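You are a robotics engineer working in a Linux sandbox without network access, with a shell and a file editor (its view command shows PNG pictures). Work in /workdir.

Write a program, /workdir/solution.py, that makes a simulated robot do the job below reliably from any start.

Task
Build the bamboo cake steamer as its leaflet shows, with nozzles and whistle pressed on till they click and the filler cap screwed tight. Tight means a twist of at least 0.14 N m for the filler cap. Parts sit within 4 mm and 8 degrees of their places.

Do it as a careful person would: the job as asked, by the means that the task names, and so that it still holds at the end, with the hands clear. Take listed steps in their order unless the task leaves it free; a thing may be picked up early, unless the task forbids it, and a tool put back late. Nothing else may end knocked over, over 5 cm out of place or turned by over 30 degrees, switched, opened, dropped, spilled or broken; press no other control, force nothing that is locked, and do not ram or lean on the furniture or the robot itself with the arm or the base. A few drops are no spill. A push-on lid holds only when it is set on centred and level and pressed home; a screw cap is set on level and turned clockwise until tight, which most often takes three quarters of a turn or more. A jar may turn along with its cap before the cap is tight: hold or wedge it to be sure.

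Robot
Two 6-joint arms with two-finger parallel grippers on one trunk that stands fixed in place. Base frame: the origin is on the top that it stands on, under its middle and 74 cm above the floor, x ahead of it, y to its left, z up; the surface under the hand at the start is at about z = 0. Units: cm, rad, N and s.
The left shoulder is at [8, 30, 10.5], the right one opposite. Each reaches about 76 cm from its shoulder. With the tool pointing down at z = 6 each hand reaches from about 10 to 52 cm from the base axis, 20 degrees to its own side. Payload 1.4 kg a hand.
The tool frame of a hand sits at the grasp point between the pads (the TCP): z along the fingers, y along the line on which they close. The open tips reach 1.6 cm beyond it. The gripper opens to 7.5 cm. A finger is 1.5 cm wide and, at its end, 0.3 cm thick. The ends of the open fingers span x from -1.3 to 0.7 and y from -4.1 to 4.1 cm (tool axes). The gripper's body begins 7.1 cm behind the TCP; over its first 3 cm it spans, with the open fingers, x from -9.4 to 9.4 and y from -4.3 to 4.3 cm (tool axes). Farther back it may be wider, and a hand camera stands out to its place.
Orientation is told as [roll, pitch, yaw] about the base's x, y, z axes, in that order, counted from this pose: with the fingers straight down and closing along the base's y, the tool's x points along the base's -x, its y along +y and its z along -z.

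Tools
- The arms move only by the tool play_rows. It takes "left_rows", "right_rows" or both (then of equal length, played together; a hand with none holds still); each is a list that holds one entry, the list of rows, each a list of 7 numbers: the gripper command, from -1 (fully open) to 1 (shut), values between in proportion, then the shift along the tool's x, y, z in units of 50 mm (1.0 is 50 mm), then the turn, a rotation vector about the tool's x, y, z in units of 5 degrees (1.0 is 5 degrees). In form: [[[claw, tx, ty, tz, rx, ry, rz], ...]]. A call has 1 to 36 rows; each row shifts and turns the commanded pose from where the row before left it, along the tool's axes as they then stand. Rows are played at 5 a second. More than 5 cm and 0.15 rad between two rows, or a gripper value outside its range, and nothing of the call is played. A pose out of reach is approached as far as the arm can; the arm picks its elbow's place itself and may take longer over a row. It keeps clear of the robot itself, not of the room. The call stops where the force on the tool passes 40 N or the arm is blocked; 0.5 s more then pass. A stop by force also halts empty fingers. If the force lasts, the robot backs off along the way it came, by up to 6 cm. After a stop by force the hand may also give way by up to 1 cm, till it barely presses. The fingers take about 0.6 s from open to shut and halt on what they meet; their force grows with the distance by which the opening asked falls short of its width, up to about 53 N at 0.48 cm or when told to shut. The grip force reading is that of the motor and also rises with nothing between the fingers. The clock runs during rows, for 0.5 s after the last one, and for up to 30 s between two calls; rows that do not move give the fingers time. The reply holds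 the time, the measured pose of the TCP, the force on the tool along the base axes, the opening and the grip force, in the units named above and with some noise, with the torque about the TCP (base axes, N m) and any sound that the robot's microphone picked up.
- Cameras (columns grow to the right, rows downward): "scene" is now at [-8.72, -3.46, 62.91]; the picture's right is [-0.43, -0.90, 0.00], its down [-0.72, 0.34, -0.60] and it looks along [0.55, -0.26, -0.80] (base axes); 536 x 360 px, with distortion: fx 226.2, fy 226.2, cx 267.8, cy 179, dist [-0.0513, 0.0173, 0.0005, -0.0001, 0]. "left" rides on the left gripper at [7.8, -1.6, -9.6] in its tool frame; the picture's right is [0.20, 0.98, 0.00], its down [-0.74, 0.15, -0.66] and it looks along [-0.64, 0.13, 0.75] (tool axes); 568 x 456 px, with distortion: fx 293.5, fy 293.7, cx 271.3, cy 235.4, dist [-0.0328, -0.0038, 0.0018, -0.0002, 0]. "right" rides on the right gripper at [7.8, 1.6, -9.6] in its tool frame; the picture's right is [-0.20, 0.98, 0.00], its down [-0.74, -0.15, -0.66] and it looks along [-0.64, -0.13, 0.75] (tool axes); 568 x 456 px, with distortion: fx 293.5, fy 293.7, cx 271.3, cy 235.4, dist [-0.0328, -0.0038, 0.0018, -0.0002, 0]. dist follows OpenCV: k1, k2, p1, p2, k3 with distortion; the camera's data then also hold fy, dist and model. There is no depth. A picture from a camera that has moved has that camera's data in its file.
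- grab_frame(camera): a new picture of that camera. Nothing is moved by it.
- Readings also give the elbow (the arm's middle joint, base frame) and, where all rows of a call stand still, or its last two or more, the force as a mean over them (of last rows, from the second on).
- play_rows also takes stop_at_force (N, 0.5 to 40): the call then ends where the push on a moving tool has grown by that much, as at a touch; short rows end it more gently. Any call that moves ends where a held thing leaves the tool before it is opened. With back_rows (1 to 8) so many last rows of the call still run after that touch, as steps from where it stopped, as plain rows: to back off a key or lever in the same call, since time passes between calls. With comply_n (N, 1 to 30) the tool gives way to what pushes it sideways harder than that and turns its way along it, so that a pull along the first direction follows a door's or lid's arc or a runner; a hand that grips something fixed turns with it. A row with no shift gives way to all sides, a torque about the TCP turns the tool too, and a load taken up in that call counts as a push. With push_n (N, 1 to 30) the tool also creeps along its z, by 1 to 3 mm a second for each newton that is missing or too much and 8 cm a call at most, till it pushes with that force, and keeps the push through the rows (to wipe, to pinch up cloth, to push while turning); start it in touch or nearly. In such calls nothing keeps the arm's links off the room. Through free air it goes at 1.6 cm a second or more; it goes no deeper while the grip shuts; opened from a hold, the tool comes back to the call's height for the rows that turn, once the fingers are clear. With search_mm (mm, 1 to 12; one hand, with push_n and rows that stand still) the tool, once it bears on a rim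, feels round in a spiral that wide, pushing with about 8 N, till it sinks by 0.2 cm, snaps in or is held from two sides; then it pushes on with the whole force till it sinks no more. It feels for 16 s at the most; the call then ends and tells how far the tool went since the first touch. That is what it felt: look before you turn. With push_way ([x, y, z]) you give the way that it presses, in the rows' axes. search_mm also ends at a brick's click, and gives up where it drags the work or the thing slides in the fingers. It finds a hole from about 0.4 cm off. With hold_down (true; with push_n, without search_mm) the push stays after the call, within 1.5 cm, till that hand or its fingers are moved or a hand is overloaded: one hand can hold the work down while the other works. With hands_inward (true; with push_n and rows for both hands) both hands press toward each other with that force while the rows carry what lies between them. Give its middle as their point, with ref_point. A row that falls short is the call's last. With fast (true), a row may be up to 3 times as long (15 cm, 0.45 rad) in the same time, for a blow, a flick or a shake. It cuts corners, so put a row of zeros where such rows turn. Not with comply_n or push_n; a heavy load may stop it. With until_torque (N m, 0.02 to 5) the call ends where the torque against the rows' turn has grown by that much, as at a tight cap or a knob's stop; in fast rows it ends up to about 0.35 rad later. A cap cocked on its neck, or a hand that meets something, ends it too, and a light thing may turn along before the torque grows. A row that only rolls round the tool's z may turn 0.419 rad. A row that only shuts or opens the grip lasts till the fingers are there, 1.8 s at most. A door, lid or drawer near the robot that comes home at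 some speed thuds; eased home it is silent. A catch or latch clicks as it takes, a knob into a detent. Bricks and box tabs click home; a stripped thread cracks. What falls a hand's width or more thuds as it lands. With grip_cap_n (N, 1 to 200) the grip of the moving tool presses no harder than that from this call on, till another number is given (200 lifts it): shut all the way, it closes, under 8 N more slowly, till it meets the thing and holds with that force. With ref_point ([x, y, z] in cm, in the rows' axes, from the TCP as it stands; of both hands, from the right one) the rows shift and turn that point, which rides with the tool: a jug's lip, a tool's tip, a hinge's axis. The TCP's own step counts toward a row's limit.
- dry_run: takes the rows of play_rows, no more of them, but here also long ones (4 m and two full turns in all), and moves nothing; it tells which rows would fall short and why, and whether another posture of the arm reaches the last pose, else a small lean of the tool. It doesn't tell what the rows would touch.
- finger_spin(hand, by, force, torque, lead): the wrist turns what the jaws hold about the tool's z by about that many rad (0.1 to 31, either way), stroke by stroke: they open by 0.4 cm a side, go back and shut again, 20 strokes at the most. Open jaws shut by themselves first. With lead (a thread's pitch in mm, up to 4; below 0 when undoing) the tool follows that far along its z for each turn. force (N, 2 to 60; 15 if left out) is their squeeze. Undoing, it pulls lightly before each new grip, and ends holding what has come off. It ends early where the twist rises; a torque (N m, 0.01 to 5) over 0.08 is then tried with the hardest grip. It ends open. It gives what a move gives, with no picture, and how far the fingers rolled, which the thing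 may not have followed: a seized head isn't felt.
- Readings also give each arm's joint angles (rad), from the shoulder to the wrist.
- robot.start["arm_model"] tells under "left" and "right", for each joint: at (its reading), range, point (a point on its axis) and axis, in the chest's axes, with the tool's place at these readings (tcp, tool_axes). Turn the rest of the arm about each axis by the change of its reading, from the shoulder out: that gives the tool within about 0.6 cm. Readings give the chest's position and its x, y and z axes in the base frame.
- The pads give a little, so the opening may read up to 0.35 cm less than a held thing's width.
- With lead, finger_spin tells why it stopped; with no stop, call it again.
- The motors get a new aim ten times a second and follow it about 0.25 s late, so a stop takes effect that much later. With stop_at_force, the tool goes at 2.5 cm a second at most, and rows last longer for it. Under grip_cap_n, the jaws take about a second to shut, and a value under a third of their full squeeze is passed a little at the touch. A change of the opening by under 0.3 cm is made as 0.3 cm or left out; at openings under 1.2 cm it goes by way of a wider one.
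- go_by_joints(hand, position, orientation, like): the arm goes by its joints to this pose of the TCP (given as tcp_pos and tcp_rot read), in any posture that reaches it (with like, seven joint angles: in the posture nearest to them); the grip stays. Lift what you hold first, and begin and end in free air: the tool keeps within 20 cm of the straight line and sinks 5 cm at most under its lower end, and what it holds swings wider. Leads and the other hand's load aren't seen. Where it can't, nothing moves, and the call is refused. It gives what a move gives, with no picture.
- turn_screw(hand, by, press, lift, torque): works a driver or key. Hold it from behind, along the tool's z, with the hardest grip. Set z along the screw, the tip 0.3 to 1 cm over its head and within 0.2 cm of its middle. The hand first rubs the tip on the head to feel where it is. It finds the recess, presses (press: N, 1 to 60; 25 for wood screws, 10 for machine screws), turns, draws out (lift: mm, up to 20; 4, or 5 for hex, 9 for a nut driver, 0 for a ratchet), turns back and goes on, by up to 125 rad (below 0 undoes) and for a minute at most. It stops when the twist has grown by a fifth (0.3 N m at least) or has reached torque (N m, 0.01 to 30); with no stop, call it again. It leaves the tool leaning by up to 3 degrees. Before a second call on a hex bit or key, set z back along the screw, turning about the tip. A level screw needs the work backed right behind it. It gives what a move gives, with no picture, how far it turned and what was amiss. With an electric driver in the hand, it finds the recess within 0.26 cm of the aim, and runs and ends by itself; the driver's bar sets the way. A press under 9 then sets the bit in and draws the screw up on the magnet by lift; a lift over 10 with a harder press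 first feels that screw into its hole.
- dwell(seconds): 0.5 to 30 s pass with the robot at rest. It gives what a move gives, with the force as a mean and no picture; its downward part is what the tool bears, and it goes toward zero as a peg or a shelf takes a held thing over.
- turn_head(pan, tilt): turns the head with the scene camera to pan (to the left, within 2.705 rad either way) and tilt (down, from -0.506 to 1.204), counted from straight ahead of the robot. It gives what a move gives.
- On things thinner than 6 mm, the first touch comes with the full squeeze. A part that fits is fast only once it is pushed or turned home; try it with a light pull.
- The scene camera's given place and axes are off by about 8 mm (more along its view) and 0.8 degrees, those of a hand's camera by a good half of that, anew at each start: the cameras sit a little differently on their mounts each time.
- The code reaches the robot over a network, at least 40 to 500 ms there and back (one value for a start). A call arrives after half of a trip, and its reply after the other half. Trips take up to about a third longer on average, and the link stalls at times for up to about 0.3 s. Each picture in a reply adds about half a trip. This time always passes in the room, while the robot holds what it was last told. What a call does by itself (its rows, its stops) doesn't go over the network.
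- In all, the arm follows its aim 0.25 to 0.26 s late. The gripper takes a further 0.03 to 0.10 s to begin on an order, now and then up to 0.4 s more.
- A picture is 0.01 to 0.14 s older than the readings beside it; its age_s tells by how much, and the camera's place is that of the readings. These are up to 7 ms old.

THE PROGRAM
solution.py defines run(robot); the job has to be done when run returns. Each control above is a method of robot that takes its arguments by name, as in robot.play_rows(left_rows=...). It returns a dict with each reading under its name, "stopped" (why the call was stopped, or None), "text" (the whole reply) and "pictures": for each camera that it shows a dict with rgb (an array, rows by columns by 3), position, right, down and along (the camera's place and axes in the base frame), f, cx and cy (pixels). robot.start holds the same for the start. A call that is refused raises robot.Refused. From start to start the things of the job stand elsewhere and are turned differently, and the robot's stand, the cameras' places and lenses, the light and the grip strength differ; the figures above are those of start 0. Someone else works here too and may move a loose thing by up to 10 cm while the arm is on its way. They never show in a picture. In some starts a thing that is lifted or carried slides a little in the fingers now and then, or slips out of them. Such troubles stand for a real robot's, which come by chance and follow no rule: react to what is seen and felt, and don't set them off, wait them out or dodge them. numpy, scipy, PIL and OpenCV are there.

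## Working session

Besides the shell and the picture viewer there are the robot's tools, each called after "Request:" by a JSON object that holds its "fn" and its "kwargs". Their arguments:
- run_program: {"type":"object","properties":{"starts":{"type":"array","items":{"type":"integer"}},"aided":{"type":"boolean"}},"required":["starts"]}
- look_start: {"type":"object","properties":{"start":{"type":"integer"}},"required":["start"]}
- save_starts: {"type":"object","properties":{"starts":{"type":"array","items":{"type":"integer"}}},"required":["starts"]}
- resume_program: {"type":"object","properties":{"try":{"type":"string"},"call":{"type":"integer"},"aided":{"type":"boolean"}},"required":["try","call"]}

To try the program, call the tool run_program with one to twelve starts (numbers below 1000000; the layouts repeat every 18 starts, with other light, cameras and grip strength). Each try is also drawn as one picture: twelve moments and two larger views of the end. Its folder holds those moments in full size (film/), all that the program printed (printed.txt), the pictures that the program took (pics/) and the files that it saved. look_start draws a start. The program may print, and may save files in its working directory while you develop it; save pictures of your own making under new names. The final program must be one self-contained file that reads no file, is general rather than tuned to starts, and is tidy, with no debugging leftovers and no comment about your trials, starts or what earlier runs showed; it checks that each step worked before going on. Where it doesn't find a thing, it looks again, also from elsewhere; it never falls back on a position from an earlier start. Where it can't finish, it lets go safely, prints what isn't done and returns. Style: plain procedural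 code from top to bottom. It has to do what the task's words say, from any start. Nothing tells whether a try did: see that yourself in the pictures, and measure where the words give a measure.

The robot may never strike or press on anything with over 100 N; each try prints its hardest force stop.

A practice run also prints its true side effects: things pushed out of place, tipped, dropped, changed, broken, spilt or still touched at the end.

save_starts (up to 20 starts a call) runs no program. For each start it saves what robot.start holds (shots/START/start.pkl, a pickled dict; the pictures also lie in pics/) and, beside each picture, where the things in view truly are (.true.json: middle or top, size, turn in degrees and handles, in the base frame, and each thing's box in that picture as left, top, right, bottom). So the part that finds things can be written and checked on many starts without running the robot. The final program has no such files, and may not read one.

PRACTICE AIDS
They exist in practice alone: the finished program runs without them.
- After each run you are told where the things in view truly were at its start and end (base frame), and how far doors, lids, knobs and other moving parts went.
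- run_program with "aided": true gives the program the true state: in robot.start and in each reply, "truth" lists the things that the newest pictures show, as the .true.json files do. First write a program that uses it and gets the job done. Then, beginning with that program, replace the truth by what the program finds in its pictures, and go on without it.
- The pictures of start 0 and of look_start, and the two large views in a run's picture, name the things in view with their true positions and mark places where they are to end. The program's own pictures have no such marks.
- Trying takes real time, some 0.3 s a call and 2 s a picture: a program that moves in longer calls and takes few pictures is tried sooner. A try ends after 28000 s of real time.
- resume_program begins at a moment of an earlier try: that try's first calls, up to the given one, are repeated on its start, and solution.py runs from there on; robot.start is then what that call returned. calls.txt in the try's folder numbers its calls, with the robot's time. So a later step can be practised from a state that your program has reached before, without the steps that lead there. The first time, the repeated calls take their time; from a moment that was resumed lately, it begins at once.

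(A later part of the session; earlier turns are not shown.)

```bash
cd /workdir && ls src dev && wc -l src/*.py
```

```text
dev:
ba.pkl
ba.py
base0.py
bias.py
e1.py
e2.py
e3.py
ed.py
fake.py
fakeall.sh
lib.py
mont.py
ov.py
pre.sh
s.sh
seats.py
seats2.py
stack.py
t1.py
t10.py
t11.py
t12.py
t13.py
t14.py
t15.py
t16.py
t17.py
t2.py
t3.py
t4.py
t5.py
t6.py
t7.py
t8.py
t9.py
trace.py
vis0.py
why.sh
ws.py
x1.py
x2.py

src:
a_geometry.py
b_shapes.py
c_estimate.py
d_vision.py
e_search.py
f_motion.py
g_handling.py
h_job.py
  149 src/a_geometry.py
  170 src/b_shapes.py
  165 src/c_estimate.py
  270 src/d_vision.py
  240 src/e_search.py
  240 src/f_motion.py
  282 src/g_handling.py
  254 src/h_job.py
 1770 total
```

```bash
cd /workdir && cat src/a_*.py src/b_*.py src/c_*.py
```

```text
"""Builds the bamboo cake steamer in the order of its leaflet.

Lengths are in cm, angles in rad, forces in N. A pose is a 4 x 4 matrix.
"""
import itertools
from types import SimpleNamespace as Record

import cv2
import numpy as np
from scipy.optimize import linear_sum_assignment
from scipy.spatial import ConvexHull
from scipy.spatial.transform import Rotation


# ---------------------------------------------------------------- poses

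DEG = np.pi / 180
UP = np.array([0.0, 0.0, 1.0])


def turn(vector):
    vector = np.array(vector, float)
    return Rotation.from_rotvec(vector.reshape(-1, 3)).as_matrix().reshape(vector.shape + (3,))


def turn_vector(axes):
    return Rotation.from_matrix(axes).as_rotvec()


def pose_of(position=(0, 0, 0), axes=np.eye(3)):
    position, axes = np.asarray(position, float), np.asarray(axes, float)
    pose = np.zeros(np.broadcast_shapes(position.shape[:-1], axes.shape[:-2]) + (4, 4))
    pose[..., :3, :3], pose[..., :3, 3], pose[..., 3, 3] = axes, position, 1
    return pose


def upright(position, yaw=0.0):
    return pose_of(position, turn(np.multiply.outer(yaw, UP)))


def inverse(pose):
    return np.linalg.inv(pose)


def apply(pose, points):
    return np.atleast_2d(points) @ np.swapaxes(pose[..., :3, :3], -1, -2) + pose[..., None, :3, 3]


def nudged(pose, step):
    """The pose shifted by step[:3] and turned about its own origin by step[3:]."""
    return pose_of(pose[:3, 3] + step[:3], turn(step[3:]) @ pose[:3, :3])


def step_between(start, end):
    return np.r_[end[:3, 3] - start[:3, 3], turn_vector(end[:3, :3] @ start[:3, :3].T)]


def raised(pose, height):
    return pose_of(UP * height) @ pose


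def yaw_of(pose):
    return np.arctan2(-pose[..., 0, 1], pose[..., 1, 1])


def lean_of(pose):
    return np.arccos(np.clip(pose[2, 2], -1, 1))


def wrapped(angle):
    return (angle + np.pi) % (2 * np.pi) - np.pi


def length(vectors):
    return np.linalg.norm(vectors, axis=-1)


def unit(vectors):
    return vectors / (length(vectors)[..., None] + 1e-12)


def lever(offset):
    """Turns a small step of a body into the step of a point that lies at this offset."""
    matrix = np.eye(6)
    matrix[:3, 3:] = np.cross(np.eye(3), offset).T
    return matrix


# ---------------------------------------------------------------- the arms
# Joint angles count from the posture with the upper arm upright and the fingers down.

HANDS = ("left", "right")
ARM_FOOT = {"left": np.array([6.0, 30.0, 0.0]), "right": np.array([6.0, -30.0, 0.0])}
FINGERS_DOWN = np.diag([-1.0, 1.0, -1.0])
JOINT_AXES = np.array([[0, 0, 1], [0, 1, 0], [0, 1, 0], [0, 1, 0], [1, 0, 0], [0, 0, 1]], float)
LINKS = np.array([[2, 0, 10.5], [0, 0, 26.4], [24.5, 0, 6], [0, 0, -7.4], [0, 0, 0], [-4.4, 0, -16.625]])
JOINT_LOW = np.array([-2.58, -1.535, -1.535, -3.1, -1.535, -2.059])
JOINT_HIGH = np.array([2.58, 2.059, 1.483, -0.035, 1.535, 2.059])
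LINK_WEIGHTS = np.array([0.0, 12.0, 9.0, 4.0, 3.5, 6.0])


def tool_axes(yaw, tilt):
    """Fingers that close level, leaning by tilt from straight down toward the heading yaw."""
    return turn(np.multiply.outer(yaw, UP)) @ turn(np.multiply.outer(tilt, [0, -1, 0])) @ FINGERS_DOWN


def arm_chain(joints):
    """Tool pose, joint positions (and the TCP) and joint axes, all from the arm's foot."""
    axes, position = np.eye(3), np.zeros(joints.shape[:-1] + (3,))
    points, directions = [position], []
    for i in range(6):
        axes = axes @ turn(np.multiply.outer(joints[..., i], JOINT_AXES[i]))
        position = position + axes @ LINKS[i]
        points.append(position)
        directions.append(axes @ JOINT_AXES[i])
    return pose_of(position, axes @ FINGERS_DOWN), np.stack(points, -2), np.stack(directions, -2)


def arm_joints(pose):
    """Joint angles for a tool pose given from the arm's foot, and how much reach is left."""
    axes = pose[..., :3, :3] @ FINGERS_DOWN
    wrist = pose[..., :3, 3] - axes @ LINKS[5]
    swing = np.arctan2(wrist[..., 1], wrist[..., 0])
    local = turn(np.multiply.outer(-swing, UP)) @ axes
    pitch = np.arctan2(local[..., 0, 2], local[..., 2, 2])
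    sway = -np.arcsin(np.clip(local[..., 1, 2], -1, 1))
    roll = np.arctan2(local[..., 1, 0], local[..., 1, 1])
    out = length(wrist[..., :2]) - LINKS[3, 2] * np.sin(pitch) - LINKS[0, 0]
    high = wrist[..., 2] - LINKS[3, 2] * np.cos(pitch) - LINKS[0, 2]
    span, upper, fore = np.hypot(out, high), length(LINKS[1]), length(LINKS[2])
    bend = np.arccos(np.clip((span**2 - upper**2 - fore**2) / (2 * upper * fore), -1, 1))
    shoulder = np.arctan2(out, high) - np.arctan2(fore * np.sin(bend), upper + fore * np.cos(bend))
    elbow = bend - np.arctan2(LINKS[2, 0], LINKS[2, 2])
    return np.stack([swing, shoulder, elbow, pitch - shoulder - elbow, sway, roll], -1), upper + fore - span


def arm_jacobian(joints):
    _, points, directions = arm_chain(joints)
    return np.vstack([np.cross(directions, points[6] - points[:6]).T, directions.T])


def gravity_torques(joints):
    """What the arm's own weight asks of each joint, in N m."""
    _, points, directions = arm_chain(joints)
    middles = (points[:-1] + points[1:]) / 2
    moments = [LINK_WEIGHTS[i:] @ np.cross(middles[i:] - points[i], -UP) for i in range(6)]
    return np.sum(directions * moments, axis=1) / 100


# ---------------------------------------------------------------- shapes
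# A shape is made of turned pieces, convex blocks and straight edges. Its origin is at its foot.


def turned(profile, at=(0, 0, 0), marks=()):
    """A piece turned from a profile of (radius, height); marks are more rings to be seen on it."""
    profile = np.array(profile, float)
    rings = np.array([ring for ring in [*profile, *marks] if ring[0] > 0])
    return Record(profile=profile, at=np.array(at, float), rings=rings,
                  radius=profile[:, 0].max(), height=profile[:, 1].max())


def block(corners):
    """A convex piece, as the planes that bound it."""
    return np.unique(ConvexHull(corners).equations.round(4), axis=0)


def box(*spans):
    return block(list(itertools.product(*spans)))


def straight_edges(segments, spacing):
    """Points along the segments, each followed by its direction."""
    rows = [np.zeros((0, 6))]
    for start, end in np.array(segments, float):
        count = int(length(end - start) / spacing) + 2
        points = start + (end - start) * np.linspace(0.1, 0.9, count)[:, None]
        rows.append(np.c_[points, np.tile(unit(end - start), (count, 1))])
    return np.vstack(rows)


def rectangle(x, y, z):
    corners = [(x, y, z), (-x, y, z), (-x, -y, z), (x, -y, z)]
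    return list(zip(corners, corners[1:] + corners[:1]))


def shape(pieces=(), blocks=(), segments=(), spacing=0.6):
    edges = straight_edges(segments, spacing)
    return Record(pieces=pieces, blocks=blocks, edges=edges,
                  radius=max([piece.radius for piece in pieces] + list(length(edges[:, :2]))),
                  height=max([piece.height + piece.at[2] for piece in pieces] + list(edges[:, 2])))


def fingers_shape(opening):
    """Both fingers and the gripper's body, in the tool's frame."""
    tip, knuckle, root = (0.67, 0.24, 1.48), (0.74, 0.67, -1.29), (0.64, 2.31, -4.91)
    toe, heel, spine = (0.6, 0, 1.62), (-0.69, -0.06, 1.33), (-6.62, 0.28, -5.5)
    blade = [tip, knuckle, toe, heel, (0.74, 0, -1.29), (-3, 0, -1.29)]
    wedge = [knuckle, root, spine, (0.74, 0, -1.29), (-3, 0, -1.29), (0.7, 0, -7), (0.7, 2.5, -7), (-7, 2.5, -7)]
    lines = [(tip, knuckle), (knuckle, root), ((0.67, 0.05, 1.5), (0.67, 0.2, 1.5))]
    if opening > 5:
        lines += [(toe, heel), (heel, spine)]
    blocks, segments = [box((-9.4, 1.0), (-4.3, 4.3), (-12, -6.3))], []
    for side in (-1, 1):
        blocks += [block((np.array(piece) + (0, opening / 2, 0)) * (1, side, 1)) for piece in (blade, wedge)]
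        segments += list((np.array(lines) + (0, opening / 2, 0)) * (1, side, 1))
    return shape(blocks=blocks, segments=segments, spacing=0.3)


BOILER_SIZE = (12.5, 7.5, 8.0)
DECK_SIZE = (12.7, 7.7, 1.02)
DECK_SEAT = 7.2
TRAY_FLOOR = 0.4
KNOB_AT = (0.0, 1.2, DECK_SIZE[2])
NECK_AT = (-8.52, 4.0, DECK_SIZE[2])
HOLDER_AT = (5.02, 4.81, DECK_SIZE[2])
WHISTLE_AT = (10.02, 4.2, DECK_SIZE[2])
STUBS_AT = [(x, -3.61, DECK_SIZE[2]) for x in (-9.92, -3.31, 3.31, 9.92)]
HANDLE_EDGES = [((13.9, -3, 5.95), (13.9, 3, 5.95)), ((12.52, -3, 6.55), (12.52, 3, 6.55)),
                ((12.7, -2.95, 6.3), (13.7, -2.95, 6.3)), ((12.7, 2.95, 6.3), (13.7, 2.95, 6.3))]

SHAPES = {
    "boiler": shape(
        blocks=[box((-12.4, 12.4), (-7.4, 7.4), (0, 7.98))],
        segments=rectangle(12.42, 7.42, 8.0) + HANDLE_EDGES + list(np.array(HANDLE_EDGES) * (-1, 1, 1))),
    "deck": shape(
        pieces=[turned([(0, 0), (0.41, 0), (0.41, 1.09), (0, 1.09)], at, [(0.18, 1.09)]) for at in STUBS_AT] + [
            turned([(0, 0), (0.33, 0), (0.33, 0.92), (0, 0.92)], WHISTLE_AT),
            turned([(0, 0), (1.29, 0), (1.29, 1.08), (0, 1.08)], NECK_AT, [(1.03, 1.08)]),
            turned([(0.66, 0), (1.01, 0), (1.01, 2.85), (0.66, 2.85)], HOLDER_AT),
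            turned([(0, 0), (0.75, 0), (0.75, 1.4), (1.35, 1.4), (1.35, 3.03), (0, 3.2)], KNOB_AT)],
        blocks=[box((-12.7, 12.7), (-7.7, 7.7), (0.8, 1.0))],
        segments=rectangle(*DECK_SIZE)),
    "cap": shape([turned([(0, 0), (1.75, 0), (1.75, 1.3), (1.94, 1.3), (1.94, 2.29), (0, 2.31)])]),
    "whistle": shape([turned([(0, 0), (1.06, 0), (1.06, 1.15), (0.69, 1.15), (0.69, 3.7), (1.03, 3.7),
                              (1.03, 4.85), (0, 5.24)], marks=[(0.18, 5.24)])]),
    "nozzle": shape([turned([(0, 0), (1.17, 0), (1.17, 1.1), (0.79, 1.1), (0.79, 2.96), (0.61, 3.2), (0, 3.2)],
                            marks=[(0.22, 3.2)])]),
    "rod": shape([turned([(0, 0), (0.58, 0), (0.58, 7.02), (1.33, 7.02), (1.33, 8.03), (0, 8.2)])]),
    "cup": shape([turned([(0, 0), (1.36, 0), (1.36, 1.78), (2.37, 1.78), (2.37, 3.11), (2.21, 3.11),
                          (2.21, 1.9), (0, 1.9)])]),
    "tube": shape([turned([(1.42, 0), (1.94, 0), (1.94, 6.19), (1.42, 6.19)])]),
    "stopper": shape([turned([(0, 0), (1.1, 0), (1.1, 1.05), (2.1, 1.07), (0.74, 1.59), (0.74, 2.88), (0, 3.1)])]),
}
ARM_BASE = Record(pieces=[turned([(0, 0), (5, 0), (5, 15), (0, 15)])], blocks=[box((-4.5, 4.5), (-11, 11), (0, 1))])
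HEAD_POLE = shape([turned([(0, 0), (5.5, 0), (5.5, 5), (0, 5)]), turned([(0, 0), (3.5, 0), (3.5, 60), (0, 60)])])
ROBOT_FEET = [(HEAD_POLE, np.eye(4))] + [(ARM_BASE, pose_of(foot)) for foot in ARM_FOOT.values()]


def outline(form, eye):
    """Where a shape may show edges to an eye: points, each followed by the edge's direction."""
    rows = [form.edges]
    for piece in form.pieces:
        for radius, height in piece.rings:
            angle = np.linspace(0, 2 * np.pi, int(10 + 14 * radius), endpoint=False)
            cos, sin, zero = np.cos(angle), np.sin(angle), 0 * angle
            rows.append(np.c_[piece.at + np.c_[radius * cos, radius * sin, zero + height], -sin, cos, zero])
        way = eye - piece.at
        for (radius, low), (other, high) in zip(piece.profile, piece.profile[1:]):
            if radius == other and high - low > 0.4:
                heights = low + (high - low) * np.linspace(0.12, 0.88, 3 + int(2 * (high - low)))
                for side in (-1, 1):
                    angle = np.arctan2(way[1], way[0]) + side * np.arccos(min(1, radius / (length(way[:2]) + 1e-6)))
                    foot = piece.at + (radius + 0.005) * np.array([np.cos(angle), np.sin(angle), 0])
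                    rows.append(np.c_[foot + np.outer(heights, UP), np.tile(UP, (len(heights), 1))])
    return np.vstack(rows)


def behind_piece(piece, points, rays):
    """Which of the rays from these points run into a turned piece."""
    start = piece.profile
    widen, rise = (np.roll(start, -1, 0) - start).T
    rise = np.where(abs(rise) < 0.002, 0.002, rise)
    radius = start[:, 0] + widen / rise * (points[:, 2:] - start[:, 1])
    growth = widen / rise * rays[:, 2:]
    a = np.sum(rays[:, :2] ** 2, 1)[:, None] - growth**2 + 1e-12
    b = np.sum(points[:, :2] * rays[:, :2], 1)[:, None] - radius * growth
    square = b * b - a * (np.sum(points[:, :2] ** 2, 1)[:, None] - radius**2)
    hit = np.zeros(len(points), bool)
    for sign in (-1, 1):
        far = (sign * np.sqrt(np.maximum(square, 0)) - b) / a
        share = (points[:, 2:] + far * rays[:, 2:] - start[:, 1]) / rise
        hit |= np.any((square > 0) & (far > 0.04) & (share >= 0) & (share <= 1), axis=1)
    return hit


def behind_block(planes, points, rays):
    gap, rate = points @ planes[:, :3].T + planes[:, 3], rays @ planes[:, :3].T + 1e-9
    enter = np.where(rate < 0, -gap / rate, 0.04).max(1)
    leave = np.where(rate > 0, -gap / rate, np.inf).min(1)
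    return leave > enter


def hidden_by(form, pose, points, eye):
    """Which points a shape at this pose hides from the eye."""
    points, eye = apply(inverse(pose), points), apply(inverse(pose), eye)
    rays = unit(eye - points)
    hit = np.zeros(len(points), bool)
    for planes in form.blocks:
        hit |= behind_block(planes, points, rays) & behind_block(planes, eye + 0 * points, -rays)
    for piece in form.pieces:
        middle = piece.at + UP * piece.height / 2
        near = length(np.cross(middle - points, rays)) < np.hypot(piece.radius, piece.height / 2)
        near &= np.sum((middle - eye) * rays, 1) < 0
        if near.any():
            hit[near] |= behind_piece(piece, points[near] - piece.at, rays[near])
    return hit


def gap_to(form, pose, points):
    """How far each point is from a shape at this pose."""
    points = apply(inverse(pose), points)
    gaps = [np.max(points @ planes[:, :3].T + planes[:, 3], axis=-1) for planes in form.blocks]
    for piece in form.pieces:
        local = points - piece.at
        gaps.append(np.maximum(length(local[..., :2]) - piece.radius,
                               abs(local[..., 2] - piece.height / 2) - piece.height / 2))
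    return np.min(gaps, axis=0)


# ---------------------------------------------------------------- where everything is
# One Kalman filter holds the poses of the parts together with the errors of the arms and of
# the cameras' mounts. Each is a body: a pose in the frame of its parent (None is the bench).

PLAY = np.array([0.06] * 3 + [0.17 * DEG] * 3)
JOINT_ERRORS = [0.03] * 6 + [0.004, 0.004, 0.02, 0.02]


def doubt(across, height, lean, yaw):
    return np.array([across, across, height, lean * DEG, lean * DEG, yaw * DEG])


def add_body(job, kind, parent, pose, spread):
    first = len(job.covariance)
    body = Record(kind=kind, parent=parent, pose=pose, slot=slice(first, first + len(spread)),
                  slope=np.eye(6), errors=None, seat=None, lost=kind in SHAPES, seen=None, misses=0,
                  origin=None, hunted=False, cleared=False)
    job.covariance = np.pad(job.covariance, (0, len(spread)))
    job.bodies.append(body)
    add_doubt(job, body, spread)
    return body


def add_doubt(job, body, spread):
    """Makes a body's pose less sure, by a spread along and about its own axes."""
    root = np.kron(np.eye(2), body.pose[:3, :3]) * spread if len(spread) == 6 else np.diag(spread)
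    job.covariance[body.slot, body.slot] += root @ root.T


def locate(job, body):
    """A body's pose on the bench, and how that pose follows the filter's state."""
    if body is None:
        return np.eye(4), np.zeros((6, len(job.covariance)))
    base, slope = locate(job, body.parent)
    pose = base @ body.pose
    slope = lever(pose[:3, 3] - base[:3, 3]) @ slope
    slope[:, body.slot] += np.kron(np.eye(2), base[:3, :3]) @ body.slope
    return pose, slope


def where(body):
    return np.eye(4) if body is None else where(body.parent) @ body.pose


def put(job, body, parent, pose, spread):
    """Forgets all about a body and takes it to be at this pose on the bench, riding on parent."""
    body.parent, body.pose = parent, inverse(where(parent)) @ pose
    body.lost, body.misses = False, 0
    job.covariance[body.slot, :] = job.covariance[:, body.slot] = 0
    add_doubt(job, body, spread)


def lose(job, part):
    """Gives a part's place up as unknown."""
    put(job, part, None, where(part), np.zeros(6))
    part.lost = True
    job.vacated[part.kind].append(part.pose[:3, 3].copy())


def rides_on(body, base):
    return body is not None and (body is base or rides_on(body.parent, base))


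def known(body):
    return body is None or not body.lost and known(body.parent)


def known_parts(job, but=None):
    return [part for part in job.parts if known(part) and part is not but]


def correct(job, slope, offset, noise):
    """Takes in a measured offset from the predicted pose."""
    shared = job.covariance @ slope.T
    gain = shared @ np.linalg.inv(slope @ shared + noise)
    job.covariance -= gain @ shared.T
    job.covariance = (job.covariance + job.covariance.T) / 2
    change = gain @ offset
    for body in job.bodies:
        if body.errors is None:
            body.pose = nudged(body.pose, change[body.slot])
        else:
            body.errors = body.errors + change[body.slot]
    for arm in job.arms.values():
        set_wrist(arm)


def snapshot(job):
    return job.covariance.copy(), [(body.pose, body.slope, body.errors) for body in job.bodies]


def go_back_to(job, state):
    job.covariance = state[0].copy()
    for body, entry in zip(job.bodies, state[1]):
        body.pose, body.slope, body.errors = entry


def error_basis(joints):
    """How the joints' offsets and their sag under the arm's weight add to the angles read."""
    return np.hstack([np.eye(6), np.diag(gravity_torques(joints))[:, 1:5]])


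def set_wrist(arm):
    basis = error_basis(arm.joints)
    joints = arm.joints + basis @ arm.wrist.errors
    arm.wrist.pose, arm.wrist.slope = arm_chain(joints)[0], arm_jacobian(joints) @ basis


def take_reading(job, arm, reading):
    """Moves an arm to a new reading; its play is forgotten the more, the farther it went."""
    joints = arm_joints(pose_of(-ARM_FOOT[arm.hand]) @ reading)[0]
    kept = np.exp(-length(joints - arm.joints) / 0.5)
    arm.reading, arm.joints = reading, joints
    arm.tool.pose = nudged(np.eye(4), kept * step_between(np.eye(4), arm.tool.pose))
    job.covariance[arm.tool.slot, :] *= kept
    job.covariance[:, arm.tool.slot] *= kept
    add_doubt(job, arm.tool, PLAY * np.sqrt(1 - kept**2))
    set_wrist(arm)


def reading_for(arm, pose):
    """What the arm reads when its tool truly is at this pose."""
    joints = arm_joints(inverse(arm.foot.pose) @ pose @ inverse(arm.tool.pose))[0]
    joints = joints - error_basis(joints) @ arm.wrist.errors
    return pose_of(ARM_FOOT[arm.hand]) @ arm_chain(joints)[0]


def true_joints(arm, poses):
    return arm_joints(inverse(arm.foot.pose) @ poses)


def tool_reading(reply, hand):
    axes = Rotation.from_euler("xyz", reply[hand + "_tcp_rot"]).as_matrix() @ FINGERS_DOWN
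    return pose_of(reply[hand + "_tcp_pos"], axes)


def camera_reading(picture):
    axes = np.transpose([picture["right"], picture["down"], picture["along"]])
    return pose_of(picture["position"], Rotation.from_matrix(axes).as_matrix())


def new_job(robot):
    start = robot.start
    job = Record(robot=robot, covariance=np.zeros((0, 0)), bodies=[], arms={}, parts=[], cameras={}, overviews=[],
                 busy=None, oriented=False, clicked=False, tight=False, vacated={kind: [] for kind in SHAPES},
                 casts={name: np.zeros(2) for name in (*HANDS, "scene")}, chance=np.random.default_rng(0))
    for hand in HANDS:
        reading = tool_reading(start, hand)
        arm = job.arms[hand] = Record(hand=hand, command=reading, joints=np.zeros(6), claw=-1.0, held=None,
                                      opening=start[hand + "_opening"], force=np.zeros(3), goal=reading, setbacks=[])
        arm.foot = add_body(job, "foot", None, pose_of(ARM_FOOT[hand]), doubt(0.8, 0.7, 0.8, 0.01))
        arm.wrist = add_body(job, "wrist", arm.foot, np.eye(4), JOINT_ERRORS)
        arm.wrist.errors = np.zeros(len(JOINT_ERRORS))
        arm.tool = add_body(job, "tool", arm.wrist, np.eye(4), PLAY)
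        arm.mount = inverse(reading) @ camera_reading(start["pictures"][hand])
        job.cameras[hand] = add_body(job, "camera", arm.tool, arm.mount, doubt(0.45, 0.45, 0.5, 0.5))
        take_reading(job, arm, reading)
    job.head = add_body(job, "head", None, camera_reading(start["pictures"]["scene"]), np.zeros(6))
    job.cameras["scene"] = add_body(job, "camera", job.head, np.eye(4), doubt(0.6, 1.0, 0.7, 0.7))
    for kind in ["boiler", "deck", "cap", "rod", "whistle"] + 4 * ["tube", "stopper", "nozzle", "cup"]:
        job.parts.append(add_body(job, kind, None, np.eye(4), np.zeros(6)))
    job.boiler, job.deck, job.cap = job.parts[:3]
    return job
```

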